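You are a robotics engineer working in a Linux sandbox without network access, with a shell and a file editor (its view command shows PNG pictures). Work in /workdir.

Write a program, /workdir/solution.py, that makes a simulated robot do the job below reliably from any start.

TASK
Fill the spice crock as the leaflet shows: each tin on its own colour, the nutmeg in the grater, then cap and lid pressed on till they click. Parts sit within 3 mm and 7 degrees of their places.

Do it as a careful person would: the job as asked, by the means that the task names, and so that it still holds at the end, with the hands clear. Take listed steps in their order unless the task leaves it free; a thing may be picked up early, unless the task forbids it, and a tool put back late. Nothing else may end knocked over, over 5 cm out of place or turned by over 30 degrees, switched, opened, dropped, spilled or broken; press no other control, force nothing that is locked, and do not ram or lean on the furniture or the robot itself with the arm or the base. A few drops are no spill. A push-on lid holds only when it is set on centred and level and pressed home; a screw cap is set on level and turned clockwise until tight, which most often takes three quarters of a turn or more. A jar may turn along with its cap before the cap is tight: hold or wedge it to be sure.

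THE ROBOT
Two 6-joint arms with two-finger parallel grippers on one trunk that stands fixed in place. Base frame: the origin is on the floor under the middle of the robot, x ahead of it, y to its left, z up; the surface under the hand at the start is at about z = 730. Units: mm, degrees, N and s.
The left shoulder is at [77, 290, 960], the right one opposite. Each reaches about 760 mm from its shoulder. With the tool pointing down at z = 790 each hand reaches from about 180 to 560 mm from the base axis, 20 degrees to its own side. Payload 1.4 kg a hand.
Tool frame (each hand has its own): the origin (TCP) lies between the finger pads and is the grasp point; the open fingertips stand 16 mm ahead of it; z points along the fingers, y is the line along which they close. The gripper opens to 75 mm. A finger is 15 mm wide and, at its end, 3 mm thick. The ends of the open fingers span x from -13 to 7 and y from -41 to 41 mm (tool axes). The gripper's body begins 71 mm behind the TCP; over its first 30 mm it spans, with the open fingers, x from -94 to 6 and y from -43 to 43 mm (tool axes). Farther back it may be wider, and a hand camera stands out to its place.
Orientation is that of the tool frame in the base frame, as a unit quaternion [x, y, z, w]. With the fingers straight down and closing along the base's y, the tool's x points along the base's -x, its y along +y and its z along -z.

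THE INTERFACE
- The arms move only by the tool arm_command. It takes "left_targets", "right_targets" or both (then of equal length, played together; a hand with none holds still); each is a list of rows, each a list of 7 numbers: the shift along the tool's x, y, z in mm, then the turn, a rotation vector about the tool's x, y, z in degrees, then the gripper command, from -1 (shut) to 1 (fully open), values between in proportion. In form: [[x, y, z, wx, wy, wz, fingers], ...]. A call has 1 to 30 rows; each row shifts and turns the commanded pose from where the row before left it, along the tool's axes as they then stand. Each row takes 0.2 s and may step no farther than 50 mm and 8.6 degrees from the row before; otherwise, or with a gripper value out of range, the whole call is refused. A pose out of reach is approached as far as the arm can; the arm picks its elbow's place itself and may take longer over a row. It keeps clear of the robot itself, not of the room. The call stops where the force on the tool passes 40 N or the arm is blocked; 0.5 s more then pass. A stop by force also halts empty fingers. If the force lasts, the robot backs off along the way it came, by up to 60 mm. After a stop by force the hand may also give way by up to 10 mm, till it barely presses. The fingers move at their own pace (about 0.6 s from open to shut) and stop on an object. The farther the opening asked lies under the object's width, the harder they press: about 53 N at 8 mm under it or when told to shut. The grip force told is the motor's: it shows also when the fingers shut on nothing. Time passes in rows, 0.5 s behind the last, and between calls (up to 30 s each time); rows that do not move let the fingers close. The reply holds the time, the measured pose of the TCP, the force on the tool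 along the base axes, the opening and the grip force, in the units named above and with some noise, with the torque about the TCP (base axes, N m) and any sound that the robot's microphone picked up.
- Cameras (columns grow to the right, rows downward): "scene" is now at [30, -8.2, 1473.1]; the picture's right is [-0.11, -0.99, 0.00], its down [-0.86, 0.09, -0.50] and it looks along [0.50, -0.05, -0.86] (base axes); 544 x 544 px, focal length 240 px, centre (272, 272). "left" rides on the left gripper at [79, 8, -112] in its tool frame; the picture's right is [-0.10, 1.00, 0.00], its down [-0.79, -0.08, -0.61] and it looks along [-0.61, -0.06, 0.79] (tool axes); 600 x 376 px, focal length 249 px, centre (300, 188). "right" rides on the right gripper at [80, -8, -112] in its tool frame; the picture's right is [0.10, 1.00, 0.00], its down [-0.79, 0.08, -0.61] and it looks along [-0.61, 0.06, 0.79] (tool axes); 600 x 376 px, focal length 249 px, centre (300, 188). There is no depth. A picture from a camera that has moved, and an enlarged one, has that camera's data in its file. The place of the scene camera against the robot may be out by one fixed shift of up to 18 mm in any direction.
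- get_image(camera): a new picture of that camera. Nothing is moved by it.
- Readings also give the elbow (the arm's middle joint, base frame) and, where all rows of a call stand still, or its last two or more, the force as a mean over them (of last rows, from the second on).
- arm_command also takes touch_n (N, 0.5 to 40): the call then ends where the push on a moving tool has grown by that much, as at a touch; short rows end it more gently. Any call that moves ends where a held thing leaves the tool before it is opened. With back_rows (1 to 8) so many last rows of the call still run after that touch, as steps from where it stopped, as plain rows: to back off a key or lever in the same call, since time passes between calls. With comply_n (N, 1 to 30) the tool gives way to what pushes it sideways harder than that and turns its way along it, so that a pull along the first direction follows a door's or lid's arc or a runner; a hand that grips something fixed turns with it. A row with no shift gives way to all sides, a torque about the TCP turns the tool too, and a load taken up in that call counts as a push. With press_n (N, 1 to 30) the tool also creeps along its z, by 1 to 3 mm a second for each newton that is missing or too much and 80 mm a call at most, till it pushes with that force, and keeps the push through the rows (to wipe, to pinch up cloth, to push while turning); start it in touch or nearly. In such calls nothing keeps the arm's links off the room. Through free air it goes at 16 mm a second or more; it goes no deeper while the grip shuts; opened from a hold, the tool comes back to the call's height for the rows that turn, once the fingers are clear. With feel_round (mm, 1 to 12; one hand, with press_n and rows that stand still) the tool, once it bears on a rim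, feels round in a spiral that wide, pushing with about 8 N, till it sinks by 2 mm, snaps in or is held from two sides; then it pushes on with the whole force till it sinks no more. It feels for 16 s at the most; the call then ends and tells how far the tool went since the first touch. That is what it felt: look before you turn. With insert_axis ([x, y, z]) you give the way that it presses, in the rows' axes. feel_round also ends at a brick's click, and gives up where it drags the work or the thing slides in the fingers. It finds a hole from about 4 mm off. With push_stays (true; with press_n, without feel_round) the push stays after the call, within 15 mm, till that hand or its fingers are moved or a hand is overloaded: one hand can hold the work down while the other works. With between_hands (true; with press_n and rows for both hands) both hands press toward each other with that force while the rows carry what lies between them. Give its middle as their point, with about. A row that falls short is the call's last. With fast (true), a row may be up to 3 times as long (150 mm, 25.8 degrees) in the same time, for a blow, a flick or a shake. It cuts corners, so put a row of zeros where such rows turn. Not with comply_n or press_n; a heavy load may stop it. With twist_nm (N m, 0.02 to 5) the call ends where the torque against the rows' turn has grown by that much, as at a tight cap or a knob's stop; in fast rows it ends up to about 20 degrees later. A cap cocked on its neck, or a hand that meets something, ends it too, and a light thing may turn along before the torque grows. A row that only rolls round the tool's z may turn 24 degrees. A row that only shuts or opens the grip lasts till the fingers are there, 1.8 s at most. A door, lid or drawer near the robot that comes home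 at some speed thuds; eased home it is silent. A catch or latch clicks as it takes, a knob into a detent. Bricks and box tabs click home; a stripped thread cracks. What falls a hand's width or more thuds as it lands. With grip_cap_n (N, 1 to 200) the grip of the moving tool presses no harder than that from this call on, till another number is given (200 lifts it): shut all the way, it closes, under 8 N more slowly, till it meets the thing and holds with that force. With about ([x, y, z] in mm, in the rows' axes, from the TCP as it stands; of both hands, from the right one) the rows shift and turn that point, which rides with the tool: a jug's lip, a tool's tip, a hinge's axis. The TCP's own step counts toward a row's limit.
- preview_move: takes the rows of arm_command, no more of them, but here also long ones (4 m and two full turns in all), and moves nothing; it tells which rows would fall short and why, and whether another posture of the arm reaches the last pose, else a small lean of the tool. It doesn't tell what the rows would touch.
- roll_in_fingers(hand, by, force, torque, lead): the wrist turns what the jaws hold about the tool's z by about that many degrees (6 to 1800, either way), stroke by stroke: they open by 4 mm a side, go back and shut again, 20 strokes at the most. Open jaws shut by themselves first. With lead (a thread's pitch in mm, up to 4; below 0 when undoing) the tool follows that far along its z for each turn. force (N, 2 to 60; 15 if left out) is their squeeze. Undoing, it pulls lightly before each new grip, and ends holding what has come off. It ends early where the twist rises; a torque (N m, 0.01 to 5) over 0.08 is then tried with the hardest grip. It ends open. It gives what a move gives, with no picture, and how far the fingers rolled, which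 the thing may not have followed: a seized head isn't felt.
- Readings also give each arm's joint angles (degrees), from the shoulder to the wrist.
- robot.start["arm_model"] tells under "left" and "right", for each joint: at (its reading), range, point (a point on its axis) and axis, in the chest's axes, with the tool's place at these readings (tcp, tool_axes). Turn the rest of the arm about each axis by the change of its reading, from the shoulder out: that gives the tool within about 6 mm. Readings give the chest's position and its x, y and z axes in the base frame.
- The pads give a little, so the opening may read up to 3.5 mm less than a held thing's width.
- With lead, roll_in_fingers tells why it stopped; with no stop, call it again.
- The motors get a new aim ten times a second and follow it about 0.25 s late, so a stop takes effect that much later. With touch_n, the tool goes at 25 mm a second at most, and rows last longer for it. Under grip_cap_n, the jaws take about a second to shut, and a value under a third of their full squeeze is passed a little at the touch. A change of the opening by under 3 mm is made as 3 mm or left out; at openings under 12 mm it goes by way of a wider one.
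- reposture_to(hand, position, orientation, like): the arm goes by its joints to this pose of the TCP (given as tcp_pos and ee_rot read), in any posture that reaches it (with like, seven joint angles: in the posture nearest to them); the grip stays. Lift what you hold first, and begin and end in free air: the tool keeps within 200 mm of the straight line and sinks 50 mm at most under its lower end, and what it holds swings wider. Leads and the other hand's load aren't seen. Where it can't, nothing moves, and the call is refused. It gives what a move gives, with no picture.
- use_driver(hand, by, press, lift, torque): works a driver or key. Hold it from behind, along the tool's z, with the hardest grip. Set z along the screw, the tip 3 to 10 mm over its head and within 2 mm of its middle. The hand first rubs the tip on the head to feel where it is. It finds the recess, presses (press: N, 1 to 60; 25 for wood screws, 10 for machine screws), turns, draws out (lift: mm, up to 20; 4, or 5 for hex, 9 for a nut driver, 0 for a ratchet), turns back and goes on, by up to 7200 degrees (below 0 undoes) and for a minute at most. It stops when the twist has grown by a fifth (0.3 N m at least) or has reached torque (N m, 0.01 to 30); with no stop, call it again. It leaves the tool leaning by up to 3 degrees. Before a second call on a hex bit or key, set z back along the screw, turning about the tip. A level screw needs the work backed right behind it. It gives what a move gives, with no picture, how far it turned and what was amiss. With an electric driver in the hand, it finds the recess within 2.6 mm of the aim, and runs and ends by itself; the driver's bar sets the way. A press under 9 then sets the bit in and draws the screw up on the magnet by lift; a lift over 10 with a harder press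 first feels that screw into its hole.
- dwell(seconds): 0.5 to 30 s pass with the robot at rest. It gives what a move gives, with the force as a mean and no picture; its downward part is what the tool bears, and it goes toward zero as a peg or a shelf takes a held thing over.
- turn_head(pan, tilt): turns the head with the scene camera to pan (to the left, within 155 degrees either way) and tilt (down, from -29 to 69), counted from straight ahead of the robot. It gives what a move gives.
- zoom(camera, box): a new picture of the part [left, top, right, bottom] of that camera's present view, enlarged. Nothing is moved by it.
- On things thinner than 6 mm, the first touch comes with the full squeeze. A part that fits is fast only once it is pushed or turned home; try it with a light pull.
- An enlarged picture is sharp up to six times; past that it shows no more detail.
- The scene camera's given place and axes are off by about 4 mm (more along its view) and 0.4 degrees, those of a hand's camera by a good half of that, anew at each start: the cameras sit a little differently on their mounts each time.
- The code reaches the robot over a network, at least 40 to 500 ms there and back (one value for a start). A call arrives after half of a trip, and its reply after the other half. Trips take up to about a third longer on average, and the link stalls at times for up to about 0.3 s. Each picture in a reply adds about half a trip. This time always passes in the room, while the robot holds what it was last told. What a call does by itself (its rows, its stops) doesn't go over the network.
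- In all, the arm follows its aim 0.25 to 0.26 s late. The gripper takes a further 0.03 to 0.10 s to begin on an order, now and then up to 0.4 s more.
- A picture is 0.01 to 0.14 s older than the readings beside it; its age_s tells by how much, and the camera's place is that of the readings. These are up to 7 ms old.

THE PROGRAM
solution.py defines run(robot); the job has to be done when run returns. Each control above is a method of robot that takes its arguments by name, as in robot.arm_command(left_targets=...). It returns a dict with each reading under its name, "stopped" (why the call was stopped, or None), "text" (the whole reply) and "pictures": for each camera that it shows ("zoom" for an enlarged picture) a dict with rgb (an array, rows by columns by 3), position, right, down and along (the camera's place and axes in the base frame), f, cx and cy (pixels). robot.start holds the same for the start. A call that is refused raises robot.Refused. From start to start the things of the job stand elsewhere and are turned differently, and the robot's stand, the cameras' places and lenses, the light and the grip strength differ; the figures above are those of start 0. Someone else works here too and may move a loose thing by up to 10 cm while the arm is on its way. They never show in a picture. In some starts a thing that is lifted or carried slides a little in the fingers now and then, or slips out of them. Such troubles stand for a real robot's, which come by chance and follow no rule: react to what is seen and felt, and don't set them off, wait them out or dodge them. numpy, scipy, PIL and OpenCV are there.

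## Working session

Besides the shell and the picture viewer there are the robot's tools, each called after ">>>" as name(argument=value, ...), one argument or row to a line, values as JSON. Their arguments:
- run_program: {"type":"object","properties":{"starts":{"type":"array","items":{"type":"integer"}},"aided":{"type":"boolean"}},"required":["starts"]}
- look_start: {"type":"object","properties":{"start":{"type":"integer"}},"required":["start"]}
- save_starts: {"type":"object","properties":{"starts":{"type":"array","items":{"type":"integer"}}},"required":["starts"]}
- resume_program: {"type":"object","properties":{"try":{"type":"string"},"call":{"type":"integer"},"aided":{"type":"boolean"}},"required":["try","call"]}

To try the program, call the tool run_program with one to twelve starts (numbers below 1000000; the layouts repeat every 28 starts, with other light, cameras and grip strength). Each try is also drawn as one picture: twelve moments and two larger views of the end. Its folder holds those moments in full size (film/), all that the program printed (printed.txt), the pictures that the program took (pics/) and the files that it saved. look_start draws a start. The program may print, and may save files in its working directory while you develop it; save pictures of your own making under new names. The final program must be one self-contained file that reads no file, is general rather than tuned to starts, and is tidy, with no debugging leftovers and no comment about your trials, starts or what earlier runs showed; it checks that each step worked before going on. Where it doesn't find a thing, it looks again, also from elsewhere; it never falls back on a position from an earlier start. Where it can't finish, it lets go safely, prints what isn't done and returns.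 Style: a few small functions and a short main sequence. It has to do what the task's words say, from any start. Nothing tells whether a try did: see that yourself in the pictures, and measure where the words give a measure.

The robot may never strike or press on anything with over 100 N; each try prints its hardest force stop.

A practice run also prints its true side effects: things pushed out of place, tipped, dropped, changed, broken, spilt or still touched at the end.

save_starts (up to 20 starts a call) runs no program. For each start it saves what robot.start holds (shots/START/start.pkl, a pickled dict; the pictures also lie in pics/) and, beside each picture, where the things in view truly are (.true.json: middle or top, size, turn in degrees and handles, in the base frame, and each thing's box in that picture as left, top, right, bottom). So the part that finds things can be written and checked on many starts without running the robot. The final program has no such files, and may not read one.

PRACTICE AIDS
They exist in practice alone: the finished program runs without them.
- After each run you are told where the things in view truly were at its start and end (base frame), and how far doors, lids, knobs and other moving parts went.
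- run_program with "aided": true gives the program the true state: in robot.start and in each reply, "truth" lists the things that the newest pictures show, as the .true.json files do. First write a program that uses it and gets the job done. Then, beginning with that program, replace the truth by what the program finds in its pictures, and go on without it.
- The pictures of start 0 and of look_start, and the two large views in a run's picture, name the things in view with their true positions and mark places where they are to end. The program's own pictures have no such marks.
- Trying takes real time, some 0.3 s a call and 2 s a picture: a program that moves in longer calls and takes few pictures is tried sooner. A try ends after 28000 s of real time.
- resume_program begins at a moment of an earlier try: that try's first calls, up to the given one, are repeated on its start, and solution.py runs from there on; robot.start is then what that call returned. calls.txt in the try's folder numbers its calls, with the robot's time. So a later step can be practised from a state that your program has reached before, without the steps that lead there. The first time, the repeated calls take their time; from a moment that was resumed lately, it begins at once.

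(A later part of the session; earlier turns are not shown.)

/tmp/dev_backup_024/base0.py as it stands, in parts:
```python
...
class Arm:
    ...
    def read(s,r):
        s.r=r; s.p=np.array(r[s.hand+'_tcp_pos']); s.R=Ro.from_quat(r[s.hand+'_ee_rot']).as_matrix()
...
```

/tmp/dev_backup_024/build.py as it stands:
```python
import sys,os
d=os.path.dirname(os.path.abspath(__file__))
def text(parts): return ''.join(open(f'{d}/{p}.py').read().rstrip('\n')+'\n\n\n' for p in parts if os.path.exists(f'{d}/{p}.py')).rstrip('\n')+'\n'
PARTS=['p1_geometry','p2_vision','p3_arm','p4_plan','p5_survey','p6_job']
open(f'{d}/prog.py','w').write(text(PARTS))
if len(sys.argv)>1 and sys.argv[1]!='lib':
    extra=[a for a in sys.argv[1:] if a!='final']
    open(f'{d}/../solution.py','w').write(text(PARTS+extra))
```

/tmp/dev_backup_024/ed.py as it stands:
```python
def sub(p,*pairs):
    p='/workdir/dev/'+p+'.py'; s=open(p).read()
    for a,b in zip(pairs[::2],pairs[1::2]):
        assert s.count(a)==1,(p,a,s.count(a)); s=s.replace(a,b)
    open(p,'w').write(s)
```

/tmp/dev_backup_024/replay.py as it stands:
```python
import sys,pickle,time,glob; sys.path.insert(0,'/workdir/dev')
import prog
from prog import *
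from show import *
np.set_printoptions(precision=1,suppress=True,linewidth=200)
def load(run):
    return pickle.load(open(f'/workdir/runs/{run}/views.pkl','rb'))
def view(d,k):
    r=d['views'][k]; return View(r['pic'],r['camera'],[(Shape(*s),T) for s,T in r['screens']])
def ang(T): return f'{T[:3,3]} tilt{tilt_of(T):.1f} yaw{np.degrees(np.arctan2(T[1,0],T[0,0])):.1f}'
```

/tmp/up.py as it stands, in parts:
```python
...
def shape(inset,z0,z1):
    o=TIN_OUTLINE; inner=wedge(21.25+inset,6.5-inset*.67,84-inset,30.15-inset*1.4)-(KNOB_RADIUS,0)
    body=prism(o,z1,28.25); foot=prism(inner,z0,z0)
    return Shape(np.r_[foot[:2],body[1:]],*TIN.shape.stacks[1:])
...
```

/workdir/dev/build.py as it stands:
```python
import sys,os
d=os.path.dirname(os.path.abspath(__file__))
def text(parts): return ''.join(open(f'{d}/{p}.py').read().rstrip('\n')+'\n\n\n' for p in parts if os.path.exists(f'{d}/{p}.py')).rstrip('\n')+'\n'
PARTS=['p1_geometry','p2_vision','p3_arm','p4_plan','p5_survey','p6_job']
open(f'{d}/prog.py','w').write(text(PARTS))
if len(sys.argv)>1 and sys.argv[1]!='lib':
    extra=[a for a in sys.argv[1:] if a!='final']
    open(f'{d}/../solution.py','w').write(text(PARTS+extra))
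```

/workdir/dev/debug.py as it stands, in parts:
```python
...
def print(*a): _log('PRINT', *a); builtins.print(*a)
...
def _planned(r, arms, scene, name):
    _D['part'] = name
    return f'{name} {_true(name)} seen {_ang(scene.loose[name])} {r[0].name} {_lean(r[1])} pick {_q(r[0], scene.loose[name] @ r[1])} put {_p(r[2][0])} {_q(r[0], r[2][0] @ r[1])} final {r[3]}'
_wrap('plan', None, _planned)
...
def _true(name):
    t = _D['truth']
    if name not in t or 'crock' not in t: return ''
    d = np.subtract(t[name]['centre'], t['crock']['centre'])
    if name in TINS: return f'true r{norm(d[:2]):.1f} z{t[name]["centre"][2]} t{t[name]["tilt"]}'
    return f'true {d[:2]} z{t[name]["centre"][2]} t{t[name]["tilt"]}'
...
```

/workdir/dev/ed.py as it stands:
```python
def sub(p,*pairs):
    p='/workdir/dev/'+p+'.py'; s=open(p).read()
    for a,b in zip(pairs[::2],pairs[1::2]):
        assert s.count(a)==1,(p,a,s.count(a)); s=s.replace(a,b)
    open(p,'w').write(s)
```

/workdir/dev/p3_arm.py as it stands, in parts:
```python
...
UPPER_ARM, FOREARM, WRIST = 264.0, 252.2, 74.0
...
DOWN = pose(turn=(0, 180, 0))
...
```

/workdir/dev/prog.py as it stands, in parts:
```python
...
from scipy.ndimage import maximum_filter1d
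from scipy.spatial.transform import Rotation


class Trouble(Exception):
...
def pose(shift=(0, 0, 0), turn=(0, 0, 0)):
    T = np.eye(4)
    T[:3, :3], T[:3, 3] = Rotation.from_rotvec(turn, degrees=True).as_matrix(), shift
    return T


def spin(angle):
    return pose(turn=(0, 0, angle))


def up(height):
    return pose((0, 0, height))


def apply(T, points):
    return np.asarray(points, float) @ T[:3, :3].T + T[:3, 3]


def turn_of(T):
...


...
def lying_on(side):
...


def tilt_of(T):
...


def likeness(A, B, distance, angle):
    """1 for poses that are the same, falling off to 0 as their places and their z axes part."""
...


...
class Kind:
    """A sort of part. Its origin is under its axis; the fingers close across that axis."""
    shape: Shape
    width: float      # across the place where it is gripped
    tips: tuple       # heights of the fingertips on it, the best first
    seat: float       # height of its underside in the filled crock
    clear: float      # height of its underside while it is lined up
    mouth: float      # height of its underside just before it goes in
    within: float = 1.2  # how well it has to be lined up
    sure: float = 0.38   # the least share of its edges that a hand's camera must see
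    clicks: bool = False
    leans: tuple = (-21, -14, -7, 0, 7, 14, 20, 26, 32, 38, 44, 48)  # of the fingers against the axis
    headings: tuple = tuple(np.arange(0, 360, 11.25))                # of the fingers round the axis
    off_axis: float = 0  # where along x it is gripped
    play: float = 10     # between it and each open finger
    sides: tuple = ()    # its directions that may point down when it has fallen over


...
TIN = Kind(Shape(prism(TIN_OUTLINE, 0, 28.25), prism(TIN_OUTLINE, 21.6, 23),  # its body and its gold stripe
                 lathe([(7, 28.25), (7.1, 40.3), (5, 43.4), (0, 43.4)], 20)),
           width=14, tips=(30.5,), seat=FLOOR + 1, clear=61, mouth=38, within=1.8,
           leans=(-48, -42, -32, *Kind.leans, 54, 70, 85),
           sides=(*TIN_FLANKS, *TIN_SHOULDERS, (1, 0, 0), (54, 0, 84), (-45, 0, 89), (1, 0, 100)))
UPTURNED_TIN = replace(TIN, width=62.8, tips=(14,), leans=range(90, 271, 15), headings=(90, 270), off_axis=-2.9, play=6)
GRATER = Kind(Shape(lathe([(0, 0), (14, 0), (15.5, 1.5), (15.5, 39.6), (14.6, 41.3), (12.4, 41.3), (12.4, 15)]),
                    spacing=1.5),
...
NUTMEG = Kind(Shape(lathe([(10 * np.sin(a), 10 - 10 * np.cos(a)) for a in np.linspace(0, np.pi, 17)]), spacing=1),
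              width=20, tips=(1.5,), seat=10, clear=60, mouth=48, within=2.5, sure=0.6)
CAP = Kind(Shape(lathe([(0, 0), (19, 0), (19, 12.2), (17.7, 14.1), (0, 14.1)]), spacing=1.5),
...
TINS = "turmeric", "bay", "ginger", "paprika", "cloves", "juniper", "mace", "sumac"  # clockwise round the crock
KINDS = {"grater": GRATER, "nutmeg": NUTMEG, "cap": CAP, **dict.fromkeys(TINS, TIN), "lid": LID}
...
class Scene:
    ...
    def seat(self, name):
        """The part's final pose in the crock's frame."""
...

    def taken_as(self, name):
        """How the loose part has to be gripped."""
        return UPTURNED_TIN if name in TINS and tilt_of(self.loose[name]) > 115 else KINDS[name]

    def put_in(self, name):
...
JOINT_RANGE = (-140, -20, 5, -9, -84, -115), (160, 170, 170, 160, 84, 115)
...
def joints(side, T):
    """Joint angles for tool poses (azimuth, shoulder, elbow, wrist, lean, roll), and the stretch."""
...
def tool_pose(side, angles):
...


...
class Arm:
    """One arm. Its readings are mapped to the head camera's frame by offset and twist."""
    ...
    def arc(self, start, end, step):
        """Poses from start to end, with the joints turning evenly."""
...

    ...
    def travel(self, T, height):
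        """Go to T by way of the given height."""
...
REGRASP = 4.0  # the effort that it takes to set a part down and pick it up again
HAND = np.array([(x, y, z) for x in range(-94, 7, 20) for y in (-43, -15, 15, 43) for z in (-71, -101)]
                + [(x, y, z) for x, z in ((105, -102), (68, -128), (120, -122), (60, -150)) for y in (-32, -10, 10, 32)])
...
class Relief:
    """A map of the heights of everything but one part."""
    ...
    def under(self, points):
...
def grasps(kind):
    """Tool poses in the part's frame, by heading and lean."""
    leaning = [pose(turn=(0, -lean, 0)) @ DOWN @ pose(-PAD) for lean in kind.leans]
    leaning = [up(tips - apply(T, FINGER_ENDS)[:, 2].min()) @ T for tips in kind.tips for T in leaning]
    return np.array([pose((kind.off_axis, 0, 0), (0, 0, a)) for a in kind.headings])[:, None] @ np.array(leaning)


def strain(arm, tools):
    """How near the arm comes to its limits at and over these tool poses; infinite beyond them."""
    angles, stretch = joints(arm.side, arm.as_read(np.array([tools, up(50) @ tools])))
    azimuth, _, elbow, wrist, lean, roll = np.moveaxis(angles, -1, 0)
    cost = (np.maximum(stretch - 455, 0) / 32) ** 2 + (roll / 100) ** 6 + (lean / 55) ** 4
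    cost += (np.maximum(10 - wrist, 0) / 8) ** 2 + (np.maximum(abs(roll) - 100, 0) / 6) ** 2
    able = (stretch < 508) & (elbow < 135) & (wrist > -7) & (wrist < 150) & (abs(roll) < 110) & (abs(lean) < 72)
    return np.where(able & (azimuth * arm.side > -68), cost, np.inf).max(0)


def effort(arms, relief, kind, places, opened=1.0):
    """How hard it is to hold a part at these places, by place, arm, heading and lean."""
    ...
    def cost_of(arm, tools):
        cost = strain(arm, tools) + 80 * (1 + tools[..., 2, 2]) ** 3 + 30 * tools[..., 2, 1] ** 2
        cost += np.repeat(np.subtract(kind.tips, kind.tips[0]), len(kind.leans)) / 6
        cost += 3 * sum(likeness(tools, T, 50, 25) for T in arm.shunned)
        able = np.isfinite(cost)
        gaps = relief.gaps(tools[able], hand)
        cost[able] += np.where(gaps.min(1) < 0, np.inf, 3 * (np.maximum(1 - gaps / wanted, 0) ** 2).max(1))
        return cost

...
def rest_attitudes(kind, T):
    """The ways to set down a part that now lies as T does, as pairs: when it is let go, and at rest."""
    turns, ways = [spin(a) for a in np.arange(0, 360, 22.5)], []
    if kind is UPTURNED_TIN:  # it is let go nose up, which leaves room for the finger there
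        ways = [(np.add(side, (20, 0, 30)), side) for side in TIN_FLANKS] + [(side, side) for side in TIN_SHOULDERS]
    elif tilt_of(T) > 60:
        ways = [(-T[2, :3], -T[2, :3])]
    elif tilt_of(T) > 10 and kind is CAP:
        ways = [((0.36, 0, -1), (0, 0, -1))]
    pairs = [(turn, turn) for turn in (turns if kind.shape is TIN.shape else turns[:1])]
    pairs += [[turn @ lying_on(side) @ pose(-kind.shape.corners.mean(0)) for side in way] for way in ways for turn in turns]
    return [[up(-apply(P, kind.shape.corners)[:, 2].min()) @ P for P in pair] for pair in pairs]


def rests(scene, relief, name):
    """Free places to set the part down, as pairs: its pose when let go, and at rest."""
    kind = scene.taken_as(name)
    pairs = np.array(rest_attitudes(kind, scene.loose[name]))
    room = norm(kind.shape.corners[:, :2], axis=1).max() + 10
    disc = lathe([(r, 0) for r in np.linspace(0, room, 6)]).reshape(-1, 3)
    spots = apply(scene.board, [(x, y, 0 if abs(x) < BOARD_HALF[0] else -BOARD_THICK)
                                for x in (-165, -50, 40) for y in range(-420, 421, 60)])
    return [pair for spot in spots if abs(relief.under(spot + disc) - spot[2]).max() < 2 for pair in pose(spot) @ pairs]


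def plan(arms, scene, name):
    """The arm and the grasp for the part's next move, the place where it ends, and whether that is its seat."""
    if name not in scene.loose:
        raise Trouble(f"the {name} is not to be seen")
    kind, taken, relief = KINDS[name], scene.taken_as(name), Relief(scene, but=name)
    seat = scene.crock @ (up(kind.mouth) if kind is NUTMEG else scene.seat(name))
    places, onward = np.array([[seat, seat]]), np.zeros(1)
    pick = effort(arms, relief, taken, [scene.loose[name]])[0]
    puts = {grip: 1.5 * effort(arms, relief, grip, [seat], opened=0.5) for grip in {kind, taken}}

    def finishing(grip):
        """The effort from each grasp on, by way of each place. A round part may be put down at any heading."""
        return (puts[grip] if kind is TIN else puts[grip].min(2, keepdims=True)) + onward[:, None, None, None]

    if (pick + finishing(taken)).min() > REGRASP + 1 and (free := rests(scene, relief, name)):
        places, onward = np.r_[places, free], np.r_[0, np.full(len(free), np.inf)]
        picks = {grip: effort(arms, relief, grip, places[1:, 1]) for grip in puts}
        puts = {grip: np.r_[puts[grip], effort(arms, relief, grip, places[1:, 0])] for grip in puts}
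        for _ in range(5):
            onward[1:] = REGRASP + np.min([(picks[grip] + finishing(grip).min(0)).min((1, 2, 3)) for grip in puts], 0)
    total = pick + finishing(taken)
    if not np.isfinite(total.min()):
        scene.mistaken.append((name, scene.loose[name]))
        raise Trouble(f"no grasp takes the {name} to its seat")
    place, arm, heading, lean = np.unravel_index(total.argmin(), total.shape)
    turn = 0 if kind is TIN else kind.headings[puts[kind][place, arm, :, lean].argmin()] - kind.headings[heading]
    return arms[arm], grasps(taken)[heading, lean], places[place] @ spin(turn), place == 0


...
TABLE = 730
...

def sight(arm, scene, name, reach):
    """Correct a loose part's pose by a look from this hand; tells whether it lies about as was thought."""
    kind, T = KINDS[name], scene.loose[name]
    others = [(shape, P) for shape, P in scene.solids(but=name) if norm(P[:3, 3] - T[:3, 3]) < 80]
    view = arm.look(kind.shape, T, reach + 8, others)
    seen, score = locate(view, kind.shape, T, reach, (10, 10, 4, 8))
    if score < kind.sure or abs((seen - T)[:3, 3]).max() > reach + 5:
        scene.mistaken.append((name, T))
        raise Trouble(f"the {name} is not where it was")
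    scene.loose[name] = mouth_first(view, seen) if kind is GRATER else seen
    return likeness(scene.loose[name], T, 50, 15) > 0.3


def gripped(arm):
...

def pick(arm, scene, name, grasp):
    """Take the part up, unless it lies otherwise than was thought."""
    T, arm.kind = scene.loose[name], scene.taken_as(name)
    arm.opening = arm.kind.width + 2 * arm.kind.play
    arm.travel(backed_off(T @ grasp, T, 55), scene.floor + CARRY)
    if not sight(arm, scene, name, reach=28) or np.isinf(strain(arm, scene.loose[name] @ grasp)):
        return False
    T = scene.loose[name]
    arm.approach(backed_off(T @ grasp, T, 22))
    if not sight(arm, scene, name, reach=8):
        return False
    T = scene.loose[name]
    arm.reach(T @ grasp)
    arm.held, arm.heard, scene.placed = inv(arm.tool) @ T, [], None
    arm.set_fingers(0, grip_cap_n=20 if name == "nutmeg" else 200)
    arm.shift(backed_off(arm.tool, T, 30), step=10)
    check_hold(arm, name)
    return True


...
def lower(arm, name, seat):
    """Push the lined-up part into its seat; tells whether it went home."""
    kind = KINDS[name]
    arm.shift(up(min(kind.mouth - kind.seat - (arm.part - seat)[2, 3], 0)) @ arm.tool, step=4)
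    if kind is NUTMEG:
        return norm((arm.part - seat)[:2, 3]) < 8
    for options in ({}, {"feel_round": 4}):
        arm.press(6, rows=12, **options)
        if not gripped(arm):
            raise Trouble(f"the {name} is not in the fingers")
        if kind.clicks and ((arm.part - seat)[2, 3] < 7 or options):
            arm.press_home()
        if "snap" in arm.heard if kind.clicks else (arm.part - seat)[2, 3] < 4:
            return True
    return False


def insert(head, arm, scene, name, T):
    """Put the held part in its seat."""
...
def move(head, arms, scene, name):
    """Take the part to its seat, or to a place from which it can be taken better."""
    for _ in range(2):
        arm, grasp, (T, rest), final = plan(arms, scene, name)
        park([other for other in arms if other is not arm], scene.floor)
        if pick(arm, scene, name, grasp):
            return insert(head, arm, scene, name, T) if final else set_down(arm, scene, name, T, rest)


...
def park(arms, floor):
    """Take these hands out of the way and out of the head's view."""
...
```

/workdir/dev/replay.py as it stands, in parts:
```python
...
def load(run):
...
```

```bash
cd /workdir; sed -n 188,200p runs/022_start71/log.txt | cut -c1-260; cat dev/exp2.py | head -40; python3 - <<'EOF'
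import glob,re,numpy as np
Q=[]
for f in sorted(glob.glob('/workdir/runs/0[12]*/log.txt')):
    if int(f[14:17])<18: continue
    L=open(f).read().split('\n')
    for i,l in enumerate(L):
        if 'plan ->' in l:
            side=1 if ' left lean' in l else -1
            m=re.findall(r'q\[([^\]]*)\] s(\d+)',l)
            nxt=next((j for j in range(i+1,len(L)) if 'plan ->' in L[j] or 'survey ->' in L[j]),len(L))
            short=any('falls short' in x for x in L[i:nxt])
            for kind,(q,s) in zip(('pick','put'),m):
                q=[int(x) for x in q.split()]; Q.append((q[0]*side,q[1:],s,kind,short,f[14:-8],i))
print(len(Q))
for q in sorted(Q)[:14]: print(q)
print([q for q in Q if q[4]])
EOF
```

```text
stays_in -> paprika True true r52.0 z772.0 t0
survey -> v102 
plan -> cloves left lean 70 pick q[-64  37 112 133  -3 108] s291 put [ 459.8 -152.   770.1] q[-66  23  65  91  36  79] s436 final False
[616 #235] pick left cloves
  v105 tin 0.59 [ 364.9 -154.3  753.8] tilt88.4 yaw-91.1 moved [ 4.2 -5.6 -4.2 -1.3  0.5  0. ]
  v106 tin 0.61 [ 368.7 -159.   749.8] tilt88.1 yaw-90.9 moved [ 3.8 -4.7 -3.9  4.9  0.1  0.2]
  TROUBLE the left arm falls short
PRINT Looking again: the left arm falls short.
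v107 crock 0.58 [491.7   2.  750. ] tilt0.5 yaw-0.1 moved [-0.1  0.1  0.   0.  -0.1  0.1]
v108 crock 0.54 [491.6   2.  749.9] tilt0.5 yaw0.2 moved [-0.  0.  0. -0. -0.  0.]
survey -> v109 cloves 0.39
import sys, pickle
sys.path.insert(0,'/workdir/dev')
from prog import *
np.set_printoptions(precision=1, suppress=True, linewidth=200)
def rows_of(start, path, g=0):
    steps=[inv(a)@b for a,b in zip([start]+path,path)]
    return [[float(v) for v in (*s[:3,3],*turn_of(s),g)] for s in steps]
def run(robot):
    r=robot.start
    print(r['text'][:900])
    T=pose(r['left_tcp_pos'],Rotation.from_quat(r['left_ee_rot']).as_rotvec(degrees=True))
    print(joints(1,T))
    for d in ((0,0,-10),(10,0,0),(0,10,0),(20,0,-60)):
        p=robot.preview_move(left_targets=rows_of(T,[pose(d)@T]))
        print(d,p['text'])
1694
(-68, [27, 51, 12, -5, -18], '467', 'pick', False, '025_start125', 671)
(-67, [44, 80, 49, -10, -105], '397', 'pick', False, '022_start82', 43)
(-66, [17, 36, 53, -5, 109], '491', 'pick', False, '024_start98', 120)
(-66, [17, 36, 54, -6, 109], '491', 'pick', False, '018_start14', 113)
(-66, [23, 44, 7, -1, -10], '478', 'pick', False, '025_start125', 674)
(-66, [23, 65, 91, 36, 79], '436', 'put', True, '022_start71', 189)
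(-66, [53, 90, 63, -7, 17], '364', 'pick', False, '025_start110', 372)
(-65, [28, 58, 73, 2, -1], '451', 'pick', False, '019_start25', 30)
(-64, [26, 42, 48, 0, -4], '482', 'pick', False, '022_start63', 124)
(-64, [26, 43, 50, 1, -4], '481', 'pick', False, '025_start119', 312)
(-64, [27, 56, 73, 4, -3], '456', 'pick', False, '024_start109', 30)
(-64, [37, 112, 133, -3, 108], '291', 'pick', True, '022_start71', 189)
(-62, [53, 98, 62, 11, -26], '338', 'pick', False, '025_start125', 586)
(-62, [53, 98, 63, 10, -24], '340', 'pick', False, '025_start125', 493)
[(-48, [30, 57, 55, 40, -42], '454', 'pick', True, '018_start14', 135), (-56, [21, 45, -4, -34, -43], '477', 'put', True, '018_start14', 135), (46, [32, 81, 14, -27, -38], '392', 'pick', True, '019_start26', 82), (-41, [51, 96, 92, 15, -15], '345', 'put', True, '019_start26', 82), (49, [36, 87, 19, -28, -39], '375', 'pick', True, '019_start26', 91), (-41, [51, 96, 91, 15, -15], '345', 'put', True, '019_start26', 91), (53, [20, 49, 1, -27, -36], '470', 'pick', True, '022_start62', 17), (-41, [54, 104, 98, 12, -13], '318', 'put', True, '022_start62', 17), (53, [19, 48, 0, -27, -35], '472', 'pick', True, '022_start62', 25), (-41, [54, 104, 98, 12, -13], '318', 'put', True, '022_start62', 25), (-64, [37, 112, 133, -3, 108], '291', 'pick', True, '022_start71', 189), (-66, [23, 65, 91, 36, 79], '436', 'put', True, '022_start71', 189), (-28, [23, 48, 26, 46, 90], '472', 'pick', True, '025_start119', 53), (-45, [44, 80, 76, -21, 26], '395', 'put', True, '025_start119', 53), (-45, [38, 60, 50, -3, 1], '446', 'pick', True, '025_start119', 474), (-30, [42, 67, 50, -8, 11], '431', 'put', True, '025_start119', 474), (-44, [37, 59, 46, -13, 23], '449', 'pick', True, '025_start119', 581), (-28, [39, 60, 41, -17, 34], '448', 'put', True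, '025_start119', 581), (-34, [62, 104, 68, -10, 22], '319', 'pick', True, '025_start119', 650), (-37, [36, 55, 47, -9, 21], '457', 'put', True, '025_start119', 650), (-33, [54, 71, 19, 0, -26], '419', 'pick', True, '025_start119', 1726), (-18, [42, 62, 21, -20, -87], '442', 'put', True, '025_start119', 1726), (-31, [56, 76, 23, -2, -35], '407', 'pick', True, '025_start119', 1795), (-43, [40, 59, 17, 20, 90], '449', 'put', True, '025_start119', 1795), (-39, [68, 98, 66, 24, -30], '337', 'pick', True, '025_start119', 2008), (-35, [62, 95, 67, 20, -30], '349', 'put', True, '025_start119', 2008), (69, [132, 131, 4, -11, -24], '215', 'pick', True, '025_start122', 45), (19, [47, 81, 36, -1, -6], '392', 'put', True, '025_start122', 45), (-32, [65, 108, 56, 3, -13], '302', 'pick', True, '025_start122', 1281), (-37, [41, 63, 30, -9, 50], '441', 'put', True, '025_start122', 1281), (-31, [69, 117, 65, 6, -15], '272', 'pick', True, '025_start122', 1340), (-38, [45, 69, 36, -14, 51], '426', 'put', True, '025_start122', 1340), (-58, [57, 111, 81, 18, -28], '294', 'pick', True, '025_start125', 873), (-22, [41, 64, 34, 30, -64], '439', 'put', True, '025_start125', 873)]
```

```bash
cd /workdir; cat > solution.py <<'EOF'
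import sys, pickle
sys.path.insert(0,'/workdir/dev')
from prog import *
def rows_of(start, path, g=0):
    steps=[inv(a)@b for a,b in zip([start]+path,path)]
    return [[float(v) for v in (*s[:3,3],*turn_of(s),g)] for s in steps]
def run(robot):
    arms=(Arm(robot,'left',1),Arm(robot,'right',-1)); park(arms,TABLE)
    rng=np.random.default_rng(int(abs(robot.start['left_tcp_pos'][0])*10)); out=[]
    relief=np.array
    while len(out)<260:
        arm=arms[len(out)%2]
        q=np.array([arm.side*rng.choice([rng.uniform(-68,-40),rng.uniform(-68,90)]),rng.uniform(10,140),rng.uniform(40,135),rng.uniform(-7,150),rng.normal()*20,rng.uniform(-110,110)])
        T=tool_pose(arm.side,q)
        if not(750<T[2,3]<800 and 230<T[0,3]<450 and abs(T[1,3])<600 and T[2,2]<-.5 and np.isfinite(strain(arm,T))): continue
        H=apply(T,HAND)
        if H[:,2].min()<745 or ((H[:,0]<185)&(H[:,2]<900)).any(): continue
        start=arm.reading; end=T
        high=[up(max(882-P[2,3],0))@P for P in (start,end)]
        high=[tool_pose(arm.side,np.clip(joints(arm.side,P)[0],*JOINT_RANGE)) for P in high]
        path=arm.arc(*high,48)[::-3][::-1]+arm.arc(high[1],end,25)[::-2][::-1]
        try: t=robot.preview_move(**{arm.name+'_targets':rows_of(start,path[-30:])})['text']
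        except robot.Refused as e: t='REFUSED '+str(e)
        out.append((arm.side,q,T,path,t))
    pickle.dump(out,open('prev.pkl','wb'))
EOF
```

```text
(no output)
```

>>> run_program(
  starts=[15,43],
  aided=true,
)

```text
start 15: the program ran to its end; ended at 90 s after 262 calls; force stops 0; side effects: none; picture: runs/027_start15/film.png
truly, at the start (base frame, mm): round spice crock middle [484.0, -6.0, 759.0], turned -90.0 degrees; paprika wedge tin middle [440.0, -254.0, 764.0], turned 180.0 degrees; ginger wedge tin middle [537.0, -341.0, 764.0], turned -150.0 degrees; bay wedge tin middle [442.0, -331.0, 764.0], turned -173.0 degrees; turmeric wedge tin middle [538.0, -166.0, 764.0], turned 170.0 degrees; sumac wedge tin middle [399.0, -437.0, 764.0], turned 138.0 degrees; mace wedge tin middle [536.0, -259.0, 764.0], turned 135.0 degrees; juniper wedge tin middle [543.0, -453.0, 764.0], turned -30.0 degrees; cloves wedge tin middle [336.0, -155.0, 748.0], turned -92.0 degrees; nutmeg grater middle [587.0, 397.0, 763.0], turned 101.0 degrees; whole nutmeg middle [588.0, 335.0, 752.0], turned -152.0 degrees; grater cap middle [525.0, 475.0, 744.0], turned -52.0 degrees; spice crock lid middle [449.0, 229.0, 775.0], turned 175.0 degrees
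truly, at the end (base frame, mm): round spice crock middle [484.0, -6.0, 759.0], turned -90.0 degrees; paprika wedge tin middle [440.0, -254.0, 764.0], turned 180.0 degrees; ginger wedge tin middle [537.0, -341.0, 764.0], turned -150.0 degrees; bay wedge tin middle [442.0, -331.0, 764.0], turned -173.0 degrees; turmeric wedge tin middle [538.0, -166.0, 764.0], turned 170.0 degrees; sumac wedge tin middle [399.0, -437.0, 764.0], turned 138.0 degrees; mace wedge tin middle [536.0, -259.0, 764.0], turned 135.0 degrees; juniper wedge tin middle [543.0, -453.0, 764.0], turned -30.0 degrees; cloves wedge tin middle [336.0, -155.0, 748.0], turned -92.0 degrees; nutmeg grater middle [587.0, 397.0, 763.0], turned 101.0 degrees; whole nutmeg middle [588.0, 335.0, 752.0], turned -152.0 degrees; grater cap middle [525.0, 475.0, 744.0], turned -52.0 degrees; spice crock lid middle [449.0, 229.0, 775.0], turned 175.0 degrees

start 43: the program ran to its end; ended at 79 s after 262 calls; force stops 0; side effects: none; picture: runs/027_start43/film.png
truly, at the start (base frame, mm): round spice crock middle [484.0, -6.0, 759.0], turned -90.0 degrees; paprika wedge tin middle [440.0, -254.0, 764.0], turned 180.0 degrees; ginger wedge tin middle [537.0, -341.0, 764.0], turned -150.0 degrees; bay wedge tin middle [442.0, -331.0, 764.0], turned -173.0 degrees; turmeric wedge tin middle [538.0, -166.0, 764.0], turned 170.0 degrees; sumac wedge tin middle [399.0, -437.0, 764.0], turned 138.0 degrees; mace wedge tin middle [536.0, -259.0, 764.0], turned 135.0 degrees; juniper wedge tin middle [543.0, -453.0, 764.0], turned -30.0 degrees; cloves wedge tin middle [336.0, -155.0, 748.0], turned -92.0 degrees; nutmeg grater middle [587.0, 397.0, 763.0], turned 101.0 degrees; grater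 cap middle [525.0, 475.0, 744.0], turned -52.0 degrees; spice crock lid middle [449.0, 229.0, 775.0], turned 175.0 degrees; grey work board middle [488.0, -6.0, 738.0], turned -90.0 degrees
truly, at the end (base frame, mm): round spice crock middle [484.0, -6.0, 759.0], turned -90.0 degrees; paprika wedge tin middle [440.0, -254.0, 764.0], turned 180.0 degrees; ginger wedge tin middle [537.0, -341.0, 764.0], turned -150.0 degrees; bay wedge tin middle [442.0, -331.0, 764.0], turned -173.0 degrees; turmeric wedge tin middle [538.0, -166.0, 764.0], turned 170.0 degrees; sumac wedge tin middle [399.0, -437.0, 764.0], turned 138.0 degrees; mace wedge tin middle [536.0, -259.0, 764.0], turned 135.0 degrees; juniper wedge tin middle [543.0, -453.0, 764.0], turned -30.0 degrees; cloves wedge tin middle [336.0, -155.0, 748.0], turned -92.0 degrees; nutmeg grater middle [587.0, 397.0, 763.0], turned 101.0 degrees; grater cap middle [525.0, 475.0, 744.0], turned -52.0 degrees; spice crock lid middle [449.0, 229.0, 775.0], turned 175.0 degrees
```

```bash
cd /workdir; cp dev/final_v1.txt solution.py
python3 - <<'EOF'
import pickle,numpy as np,collections,re
np.set_printoptions(precision=0,suppress=True,linewidth=200)
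O=[o for s in (15,43) for o in pickle.load(open(f'/workdir/runs/027_start{s}/prev.pkl','rb'))]
C=collections.Counter(re.sub(r'-?\d+(\.\d+)?','N',o[4])[:200] for o in O)
for k,v in C.most_common(12): print(v,k)
EOF
```

```text
520 every row is in reach
```

```bash
cd /workdir; cat > solution.py <<'EOF'
import sys, pickle
sys.path.insert(0,'/workdir/dev')
from prog import *
np.set_printoptions(precision=0,suppress=True,linewidth=200)
def run(robot):
    arms=(Arm(robot,'left',1),Arm(robot,'right',-1)); park(arms,TABLE)
    rng=np.random.default_rng(int(abs(robot.start['left_tcp_pos'][0])*10)); out=[]; log=open('log.txt','w',buffering=1)
    todo=[np.array([-67.8,54.5,120.3,112.2,2.7,105.6]),np.array([-67.8,54.5,120.3,112.2,2.7,0]),np.array([-60,54.5,120.3,112.2,2.7,105.6]),np.array([-64,47,112,133,-3,108])]
    while len(out)<30:
        arm=arms[0 if todo else len(out)%2]
        if todo: q=todo.pop(0); T=tool_pose(arm.side,q)
        else:
            q=np.array([arm.side*rng.uniform(-68,-45),rng.uniform(10,140),rng.uniform(90,135),rng.uniform(-7,150),rng.normal()*15,rng.uniform(-110,110)])
            T=tool_pose(arm.side,q)
            if not(790<T[2,3]<830 and 230<T[0,3]<345 and abs(T[1,3])<600 and T[2,2]<-.5 and np.isfinite(strain(arm,T))): continue
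            H=apply(T,HAND)
            if H[:,2].min()<830 or ((H[:,0]<185)&(H[:,2]<900)).any(): continue
        ok='ok'
        try: arm.travel(T,882)
        except Trouble as e: ok=str(e)
        print(arm.name,q,T[:3,3],ok,'err',(arm.reading-T)[:3,3],joints(arm.side,arm.reading)[0],file=log)
        if ok!='ok': print('   ',arm.reply['text'][:420].replace('\n',' | '),file=log)
        out.append((arm.side,q,T,ok,arm.reading)); park([arm],TABLE)
    pickle.dump(out,open('prev.pkl','wb'))
EOF
```

```text
(no output)
```

>>> run_program(
  starts=[3],
  aided=true,
)

```text
start 3: the program ran to its end; ended at 606 s after 105 calls; force stops 0; side effects: none; picture: runs/028_start3/film.png
truly, at the start (base frame, mm): round spice crock middle [480.0, -16.0, 759.0], turned -90.0 degrees; paprika wedge tin middle [429.0, -183.0, 764.0], turned 42.0 degrees; ginger wedge tin middle [536.0, -351.0, 764.0], turned -150.0 degrees; bay wedge tin middle [438.0, -358.0, 764.0], turned 150.0 degrees; turmeric wedge tin middle [536.0, -175.0, 764.0], turned 170.0 degrees; sumac wedge tin middle [408.0, -444.0, 764.0], turned -179.0 degrees; mace wedge tin middle [534.0, -269.0, 764.0], turned 135.0 degrees; juniper wedge tin middle [514.0, -476.0, 764.0], turned 21.0 degrees; cloves wedge tin middle [311.0, -324.0, 752.0], turned 27.0 degrees; nutmeg grater middle [507.0, 395.0, 763.0], turned -97.0 degrees; whole nutmeg middle [559.0, 399.0, 752.0], turned 117.0 degrees; grater cap middle [434.0, 432.0, 749.0], turned -103.0 degrees; spice crock lid middle [482.0, 206.0, 775.0], turned -90.0 degrees
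truly, at the end (base frame, mm): round spice crock middle [480.0, -16.0, 759.0], turned -90.0 degrees; paprika wedge tin middle [429.0, -183.0, 764.0], turned 42.0 degrees; ginger wedge tin middle [536.0, -351.0, 764.0], turned -150.0 degrees; bay wedge tin middle [438.0, -358.0, 764.0], turned 150.0 degrees; turmeric wedge tin middle [536.0, -175.0, 764.0], turned 170.0 degrees; sumac wedge tin middle [408.0, -444.0, 764.0], turned -179.0 degrees; mace wedge tin middle [534.0, -269.0, 764.0], turned 135.0 degrees; juniper wedge tin middle [514.0, -476.0, 764.0], turned 21.0 degrees; cloves wedge tin middle [311.0, -324.0, 752.0], turned 27.0 degrees; nutmeg grater middle [507.0, 395.0, 763.0], turned -97.0 degrees; whole nutmeg middle [559.0, 399.0, 752.0], turned 117.0 degrees; grater cap middle [434.0, 432.0, 749.0], turned -103.0 degrees; spice crock lid middle [482.0, 206.0, 775.0], turned -90.0 degrees
```

```bash
cd /workdir; cp dev/final_v1.txt solution.py; cut -c1-430 runs/028_start3/log.txt
```

```text
left [-68.  54. 120. 112.   3. 106.] [ 279. -104.  789.] the left arm falls short err [-5. -3. 85.] [-69.  72. 118.  92.   3. 105.]
    time: 18.9 | left_tcp_pos: [274.5, -107.0, 874.0] | left_ee_rot: [0.916, 0.064, 0.144, 0.368] | left_force: [0.0, 0.2, 2.8] | left_mean force: [-0.17, 0.32, 2.53] | left_wrist_torque: [0.05, 0.07, 0.0] | left_width: 75.0 | left_grip_force: 0.1 | left_joint angles: [68.5, 18.0, 0.0, 131.7, -16.2, 92.8, -104.7] | left_elbow: [96.8, 205.1, 1211.1] | right_tcp_pos: [150.6, -559.9, 1001.7] | right_ee_rot: [0.263, 0.965, -0.007,
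left [-68.  54. 120. 112.   3.   0.] [226. -86. 747.] the left arm falls short err [12. -5. 80.] [-67.  70. 115.  92.   3.   1.]
    time: 39.5 | left_tcp_pos: [238.0, -90.8, 827.9] | left_ee_rot: [0.507, 0.769, -0.193, 0.339] | left_force: [-0.1, -0.6, 2.2] | left_wrist_torque: [0.07, -0.01, 0.01] | left_width: 75.0 | left_grip_force: 0.0 | left_joint angles: [66.6, 20.4, 0.0, 129.2, -15.4, 92.5, -1.2] | left_elbow: [103.8, 197.1, 1206.9] | left hand out of reach, approached as far as the arm can: row 1 (row 1: the arm would meet the robot's body; shor
left [-60.  54. 120. 112.   3. 106.] [332. -71. 789.] ok err [-5. -3.  5.] [-61.  56. 120. 111.   3. 105.]
left [-64  47 112 133  -3 108] [ 325. -168.  846.] ok err [10.  2.  3.] [-63.  48. 111. 131.  -3. 108.]
left [-53.  60.  90.  30.   7.  38.] [295.  61. 825.] ok err [2. 2. 2.] [-53.  60.  90.  29.   6.  38.]
right [ 60.  66. 106.  52. -17. -81.] [317. -32. 824.] ok err [-7.  2.  7.] [ 61.  68. 106.  51. -16. -80.]
left [-57.  85. 130.  69.  14.  35.] [267. 101. 819.] ok err [ 3. -2.  4.] [-56.  85. 129.  68.  14.  34.]
right [ 51.  68. 102.  55.  11. -78.] [321.   9. 828.] ok err [ 5. -0.  5.] [ 51.  68. 101.  54.  10. -77.]
left [-55.  69. 114.  46.  28.  69.] [315. 138. 827.] ok err [ 2. -0.  3.] [-54.  69. 113.  45.  28.  68.]
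right [ 55.  73. 111.  59.  23. -48.] [233.   9. 822.] ok err [ 2. -1. -0.] [ 55.  73. 110.  58.  23. -47.]
left [-53.  64. 101.  47.   4.  66.] [317.  43. 808.] ok err [7. 1. 8.] [-52.  64.  99.  45.   4.  66.]
right [  51.   64.  107.   55.   -2. -109.] [337. -31. 795.] ok err [ 0. -3.  2.] [  51.   64.  106.   53.   -2. -108.]
left [-59.  66. 103.  40.  -2.  33.] [233.  51. 807.] ok err [ 7. -3.  7.] [-58.  66. 101.  38.  -2.  33.]
right [ 59.  58.  99.  76.   9. -83.] [326. 107. 815.] ok err [ 7. -0.  7.] [ 58.  59.  98.  74.   8. -83.]
left [-51.  71. 107.  43.   4.  86.] [312.  73. 826.] ok err [-1.  2.  2.] [-51.  71. 107.  41.   3.  86.]
right [ 54.  61.  96.  30. -13. -65.] [308. -92. 820.] ok err [-0. -3.  3.] [ 53.  61.  96.  29. -12. -65.]
left [-49.  66. 103.  35.   1.  16.] [253. 105. 808.] ok err [ 5. -3.  7.] [-48.  66. 101.  33.   1.  16.]
right [ 57.  63.  96.  48.   5. -93.] [313.  33. 821.] ok err [ 8. -2.  8.] [ 56.  63.  94.  46.   4. -93.]
left [-47.  80. 125.  56.  20.  32.] [288. 170. 818.] ok err [-4. -3.  3.] [-48.  81. 125.  55.  20.  31.]
right [ 53.  75. 128.  93.   7. -96.] [318.   6. 828.] ok err [ 3. -4. -2.] [ 52.  75. 128.  92.   7. -95.]
left [-59.  60.  98.  66.  -2.  46.] [307. -58. 804.] ok err [-4. -1.  5.] [-59.  61.  99.  66.  -2.  45.]
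right [ 58.  67. 110.  60.   1. -99.] [303.   5. 806.] ok err [ 3. -3.  1.] [ 57.  67. 109.  59.   1. -98.]
left [-50.  73. 122.  77. -21. 104.] [293. -11. 812.] ok err [ 4.  5. -0.] [-49.  73. 121.  75. -21. 103.]
right [ 55.  79. 129.  76. -17. -37.] [291. -97. 805.] ok err [2. 1. 5.] [ 55.  79. 128.  74. -16. -36.]
left [-50.  65. 102.  41.   0. -57.] [240.  28. 804.] ok err [1. 1. 3.] [-50.  65. 101.  40.  -0. -57.]
right [ 47.  62. 101.  54. -10.  -2.] [329. -58. 795.] ok err [1. 4. 8.] [ 47.  63. 100.  53. -10.  -2.]
left [-48.  69. 112.  58.   2.  23.] [288.  78. 792.] ok err [-3. -2.  3.] [-49.  70. 112.  57.   2.  23.]
right [ 58.  57.  91.  29.  -1. -90.] [286. -25. 804.] ok err [-5.  1.  7.] [ 59.  59.  92.  29.  -1. -90.]
left [-54.  69. 105.  54. -22. 108.] [277. -41. 826.] ok err [-5.  1.  5.] [-55.  70. 106.  53. -22. 107.]
right [ 51.  55.  93.  25. -13. -36.] [ 287. -120.  804.] ok err [4. 2. 6.] [ 50.  55.  91.  23. -12. -36.]
```

```bash
cd /workdir/dev && cat > /tmp/e4.py <<'EOF'
import sys; sys.path.insert(0,'/workdir/dev')
from ed import sub
sub('p1_geometry',
'''    sure: float = 0.38   # the least share of its edges that a hand's camera must see
''','''    sure: tuple = (0.38, 0.28)  # the least share of its edges that a hand's camera must see, from afar and near
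''',
'''    headings: tuple = tuple(np.arange(0, 360, 11.25))                # of the fingers round the axis
    off_axis: float = 0  # where along x it is gripped
''','''    headings: tuple = tuple(map(spin, np.arange(0, 360, 11.25)))     # of the fingers round the axis
''',
'''mouth=38, within=1.8,
''','''mouth=38, within=1.8, sure=(0.38, 0.36),
''',
'''UPTURNED_TIN = replace(TIN, width=62.8, tips=(14,), leans=range(90, 271, 15), headings=(90, 270), off_axis=-2.9, play=6)
''','''TIN_BY_ENDS = replace(TIN, width=62.8, tips=(14,), leans=range(90, 271, 15), play=6,
                      headings=[pose((-2.9, 0, 0), (0, 0, a)) for a in (90, 270)])
TIN_BY_FACES = replace(TIN, width=28.25, tips=(11,), leans=(0,), headings=[
    pose((0, 0, 14.1), (0, 0, a)) @ pose(turn=(0, 90, 0)) @ spin(b) for a in np.arange(0, 360, 11.25) for b in (90, 270)])
''',
'within=2.5, sure=0.6)','within=2.5, sure=(0.55, 0.5))',
'''    def taken_as(self, name):
        """How the loose part has to be gripped."""
        return UPTURNED_TIN if name in TINS and tilt_of(self.loose[name]) > 115 else KINDS[name]
''','''    def grips(self, name):
        """The ways in which the loose part may be gripped."""
        fallen = name in TINS and tilt_of(self.loose[name]) > 60
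        return (TIN, TIN_BY_ENDS, TIN_BY_FACES) if fallen else (KINDS[name],)
''')
sub('p4_plan',
'''    return np.array([pose((kind.off_axis, 0, 0), (0, 0, a)) for a in kind.headings])[:, None] @ np.array(leaning)
''','''    return np.array(kind.headings)[:, None] @ np.array(leaning)
''',
'''    azimuth, _, elbow, wrist, lean, roll = np.moveaxis(angles, -1, 0)
''','''    azimuth, shoulder, elbow, wrist, lean, roll = np.moveaxis(angles, -1, 0)
    ahead = 60 + (20 + UPPER_ARM * cosdg(shoulder) + FOREARM * cosdg(shoulder - elbow)) * cosdg(azimuth)
    clear_of_chest = azimuth * arm.side > np.where(ahead > 205, -68, -30)
''',
'''    return np.where(able & (azimuth * arm.side > -68), cost, np.inf).max(0)
''','''    return np.where(able & clear_of_chest, cost, np.inf).max(0)
''',
'''3 * sum(likeness(tools, T, 50, 25) for T in arm.shunned)''','''3 * sum(likeness(tools, T, 100, 25) for T in arm.shunned) ** 2''',
'''    if kind is UPTURNED_TIN:  #''','''    if kind is TIN and tilt_of(T) > 115:  #''',
'''(turns if kind.shape is TIN.shape else turns[:1])''','''(turns if kind is TIN else turns[:1])''',
'''    kind = scene.taken_as(name)
''','''    kind = KINDS[name]
''',
'''    """The arm and the grasp for the part's next move, the place where it ends, and whether that is its seat."""''',
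'''    """The arm, grip and grasp for the part's next move, the place where it ends, and whether that is its seat."""''',
'''    kind, taken, relief = KINDS[name], scene.taken_as(name), Relief(scene, but=name)
''','''    kind, grips, relief = KINDS[name], scene.grips(name), Relief(scene, but=name)
''',
'''    pick = effort(arms, relief, taken, [scene.loose[name]])[0]
    puts = {grip: 1.5 * effort(arms, relief, grip, [seat], opened=0.5) for grip in {kind, taken}}
''','''    first = {grip: effort(arms, relief, grip, [scene.loose[name]])[0] for grip in grips}
    puts = {grip: 1.5 * effort(arms, relief, grip, [seat], opened=0.5) for grip in grips}
''',
'''    if (pick + finishing(taken)).min() > REGRASP + 1 and''','''    if (first[kind] + finishing(kind)).min() > REGRASP + 1 and''',
'''        picks = {grip: effort(arms, relief, grip, places[1:, 1]) for grip in puts}
        puts = {grip: np.r_[puts[grip], effort(arms, relief, grip, places[1:, 0])] for grip in puts}
''','''        picks = {grip: effort(arms, relief, grip, places[1:, 1]) for grip in grips}
        puts = {grip: np.r_[puts[grip], effort(arms, relief, grip, places[1:, 0])] for grip in grips}
''',
'''.min((1, 2, 3)) for grip in puts], 0)
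    total = pick + finishing(taken)
''','''.min((1, 2, 3)) for grip in grips], 0)
    grip, total = min(((grip, first[grip] + finishing(grip)) for grip in grips), key=lambda way: way[1].min())
''',
'''    turn = 0 if kind is TIN else kind.headings[puts[kind][place, arm, :, lean].argmin()] - kind.headings[heading]
    return arms[arm], grasps(taken)[heading, lean], places[place] @ spin(turn), place == 0
''','''    onto = heading if kind is TIN else puts[kind][place, arm, :, lean].argmin()
    turn = grip.headings[onto] @ inv(grip.headings[heading])
    return arms[arm], grip, grasps(grip)[heading, lean], places[place] @ turn, place == 0
''')
sub('p1_geometry','from scipy.spatial.transform import Rotation\n','from scipy.spatial.transform import Rotation\nfrom scipy.special import cosdg\n')
sub('p6_job',
'''def sight(arm, scene, name, reach):
    """Correct a loose part's pose by a look from this hand; tells whether it lies about as was thought."""
    kind, T = KINDS[name], scene.loose[name]
''','''def sight(arm, scene, name, near):
    """Correct a loose part's pose by a look from this hand; tells whether it lies about as was thought."""
    kind, T, reach = KINDS[name], scene.loose[name], 8 if near else 28
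''',
'''    if score < kind.sure or abs((seen - T)[:3, 3]).max() > reach + 5:
        scene.mistaken.append((name, T))
''','''    if score < kind.sure[near] or abs((seen - T)[:3, 3]).max() > reach + 5:
        scene.mistaken += [] if near else [(name, T)]
''',
'''def pick(arm, scene, name, grasp):
    """Take the part up, unless it lies otherwise than was thought."""
    T, arm.kind = scene.loose[name], scene.taken_as(name)
    arm.opening = arm.kind.width + 2 * arm.kind.play
''','''def pick(arm, scene, name, grip, grasp):
    """Take the part up, unless it lies otherwise than was thought."""
    T, arm.kind, arm.opening = scene.loose[name], grip, grip.width + 2 * grip.play
''',
'sight(arm, scene, name, reach=28)','sight(arm, scene, name, near=False)',
'sight(arm, scene, name, reach=8)','sight(arm, scene, name, near=True)',
'''        arm, grasp, (T, rest), final = plan(arms, scene, name)
''','''        arm, grip, grasp, (T, rest), final = plan(arms, scene, name)
''',
'if pick(arm, scene, name, grasp):','if pick(arm, scene, name, grip, grasp):')
sub('debug','''    _D['part'] = name
    return f'{name} {_true(name)}''','''    _D['part'] = name; how = {TIN_BY_ENDS: 'ENDS', TIN_BY_FACES: 'FACES'}.get(r[1], ''); r = r[:1] + r[2:]
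    return f'{name} {how} {_true(name)}''')
EOF
python3 /tmp/e4.py && python3 build.py lib && cat > t_lying.py <<'EOF'
from replay import *
import resource
class R: start=pickle.load(open('/workdir/shots/0/start.pkl','rb'))
def one(i):
    sc=pickle.load(open('/tmp/sc155.pkl','rb')); arms=(Arm(R,'left',1),Arm(R,'right',-1)); rng=np.random.default_rng(i); t=time.time(); name='cloves'
    for a in arms: a.offset=pose((0,0,sc.floor-742))
    if i:
        rel=Relief(sc,but=name,margin=6)
        while True:
            T=pose((rng.uniform(300,640),rng.uniform(-520,-100),0))@spin(rng.uniform(0,360))@lying_on(TIN.sides[(0,1,4)[i%3]])
            p=apply(T,TIN.shape.points); u=rel.under(p)
            if np.ptp(u)<2: break
        sc.loose[name]=up(u.max()-p[:,2].min())@T
    T=sc.loose[name]; s=f'{i} {T[:3,3].round()} knob{np.degrees(np.arctan2(T[1,2],T[0,2])):.0f} '
    for k in range(6):
        try: arm,grip,g,(T,rest),final=plan(arms,sc,name)
        except Trouble as e: s+='FAIL'; break
        tl=lambda P: f'{tilt_of(P@g@DOWN):.0f}/{np.degrees(np.arcsin((P@g)[2,1])):.0f}'
        s+=f'{arm.name[0]}{ {TIN:"",TIN_BY_ENDS:"E",TIN_BY_FACES:"F"}[grip]} {tl(sc.loose[name])}>{tl(T)} t{tilt_of(T):.0f}'+('.' if final else ' | ')
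        if final: break
        sc.loose[name]=rest
    return s+f' {time.time()-t:.0f}s {resource.getrusage(0).ru_maxrss//1024}MB'
from multiprocessing import Pool
with Pool(2) as p:
    for r in p.imap(one,range(36)): print(r,flush=True)
EOF
OMP_NUM_THREADS=1 timeout 570 python3 t_lying.py
```

```text
0 [ 356. -141.  766.] knob179 rF 10/1>10/1 t89 | r 41/-1>48/-0 t0. 9s 91MB
1 [ 474. -121.  777.] knob-61 r 5/-0>5/-0 t90 | r 42/-0>48/-0 t0. 9s 98MB
2 [ 331. -268.  775.] knob-98 r 46/0>44/0 t0 | r 14/0>14/0 t0. 4s 98MB
3 [ 498. -480.  765.] knob-92 rF 11/0>11/0 t90 | r 42/0>48/0 t0. 9s 93MB
4 [ 327. -265.  765.] knob23 rF 11/-0>11/-0 t90 | r 42/-0>48/-0 t0. 9s 98MB
5 [ 439. -501.  775.] knob18 rF 11/0>11/0 t90 | r 48/0>42/0 t0 | r 14/0>14/0 t0. 9s 93MB
6 [ 483. -376.  777.] knob-115 r 42/-0>48/0 t0 | r 14/0>14/0 t0. 5s 98MB
7 [ 513. -143.  777.] knob167 r 49/11>42/0 t0. 5s 98MB
8 [ 568. -155.  787.] knob141 r 42/0>48/0 t0 | r 14/0>14/0 t0. 5s 93MB
9 [ 449. -316.  777.] knob136 r 49/11>42/-0 t0. 5s 98MB
10 [ 534. -166.  777.] knob41 rF 23/0>23/-0 t90 | r 42/-0>48/-0 t0. 9s 93MB
11 [ 344. -310.  775.] knob-143 rF 11/-0>11/-0 t90 | r 48/0>42/0 t0 | r 14/0>14/0 t0. 9s 98MB
12 [ 592. -519.  765.] knob-53 rF 45/0>45/0 t90 | r 42/0>48/0 t0. 9s 93MB
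13 [ 594. -161.  777.] knob180 r 48/0>42/0 t0 | r 14/0>14/0 t0. 5s 98MB
14 [ 615. -204.  775.] knob-8 FAIL 5s 98MB
15 [ 315. -280.  765.] knob165 rF 11/-0>11/-0 t90 | l 42/0>48/0 t0. 10s 93MB
16 [ 493. -339.  777.] knob-79 r 5/-0>5/-0 t90 | r 42/-0>48/-0 t0. 10s 98MB
17 [ 446. -263.  787.] knob-95 r 42/0>48/0 t0 | r 14/0>14/0 t0. 5s 93MB
18 [ 436. -219.  777.] knob-146 r 49/11>42/-0 t0. 5s 98MB
19 [ 443. -131.  777.] knob-14 rF 0/0>0/0 t90 | r 42/-0>48/-0 t0. 10s 93MB
20 [ 478. -348.  787.] knob26 rF 0/0>0/0 t90 | r 48/0>42/0 t0 | r 14/0>14/0 t0. 9s 98MB
21 [ 330. -255.  765.] knob106 r 42/0>48/0 t0. 5s 93MB
22 [ 522. -327.  777.] knob-117 r 49/11>42/0 t0. 4s 98MB
23 [ 460. -346.  787.] knob126 r 42/0>48/0 t0 | r 14/0>14/0 t0. 5s 93MB
24 [ 472. -283.  777.] knob-42 rF 0/0>0/0 t90 | r 42/0>48/0 t0. 9s 98MB
25 [ 355. -520.  765.] knob-34 r 5/-0>5/-0 t90 | r 42/-0>48/-0 t0. 9s 93MB
26 [ 467. -422.  787.] knob24 rF 11/0>11/0 t90 | r 48/0>42/0 t0 | r 14/0>14/0 t0. 9s 98MB
27 [ 410. -129.  777.] knob37 lF 34/0>34/-0 t90 | l 46/0>44/0 t0. 10s 93MB
28 [ 590. -148.  777.] knob163 r 48/0>42/0 t0 | r 14/0>14/0 t0. 5s 98MB
29 [ 317. -307.  775.] knob-173 rF 11/-0>11/-0 t90 | r 48/0>42/0 t0 | r 14/0>14/0 t0. 9s 93MB
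30 [ 411. -474.  765.] knob-104 r 43/11>48/0 t0. 4s 98MB
31 [ 317. -446.  765.] knob-120 r 42/-0>48/-0 t0. 4s 98MB
32 [ 354. -280.  775.] knob136 r 46/0>44/0 t0 | r 14/0>14/0 t0. 4s 93MB
33 [ 451. -281.  777.] knob79 rF 11/-0>11/-0 t90 | l 42/0>48/0 t0. 9s 98MB
34 [ 301. -154.  765.] knob-25 r 36/-0>54/0 t0 | r 14/0>14/-0 t0. 4s 93MB
35 [ 415. -327.  787.] knob-23 rF 11/-0>11/-0 t90 | r 48/0>42/0 t0 | r 14/0>14/0 t0. 9s 93MB
```

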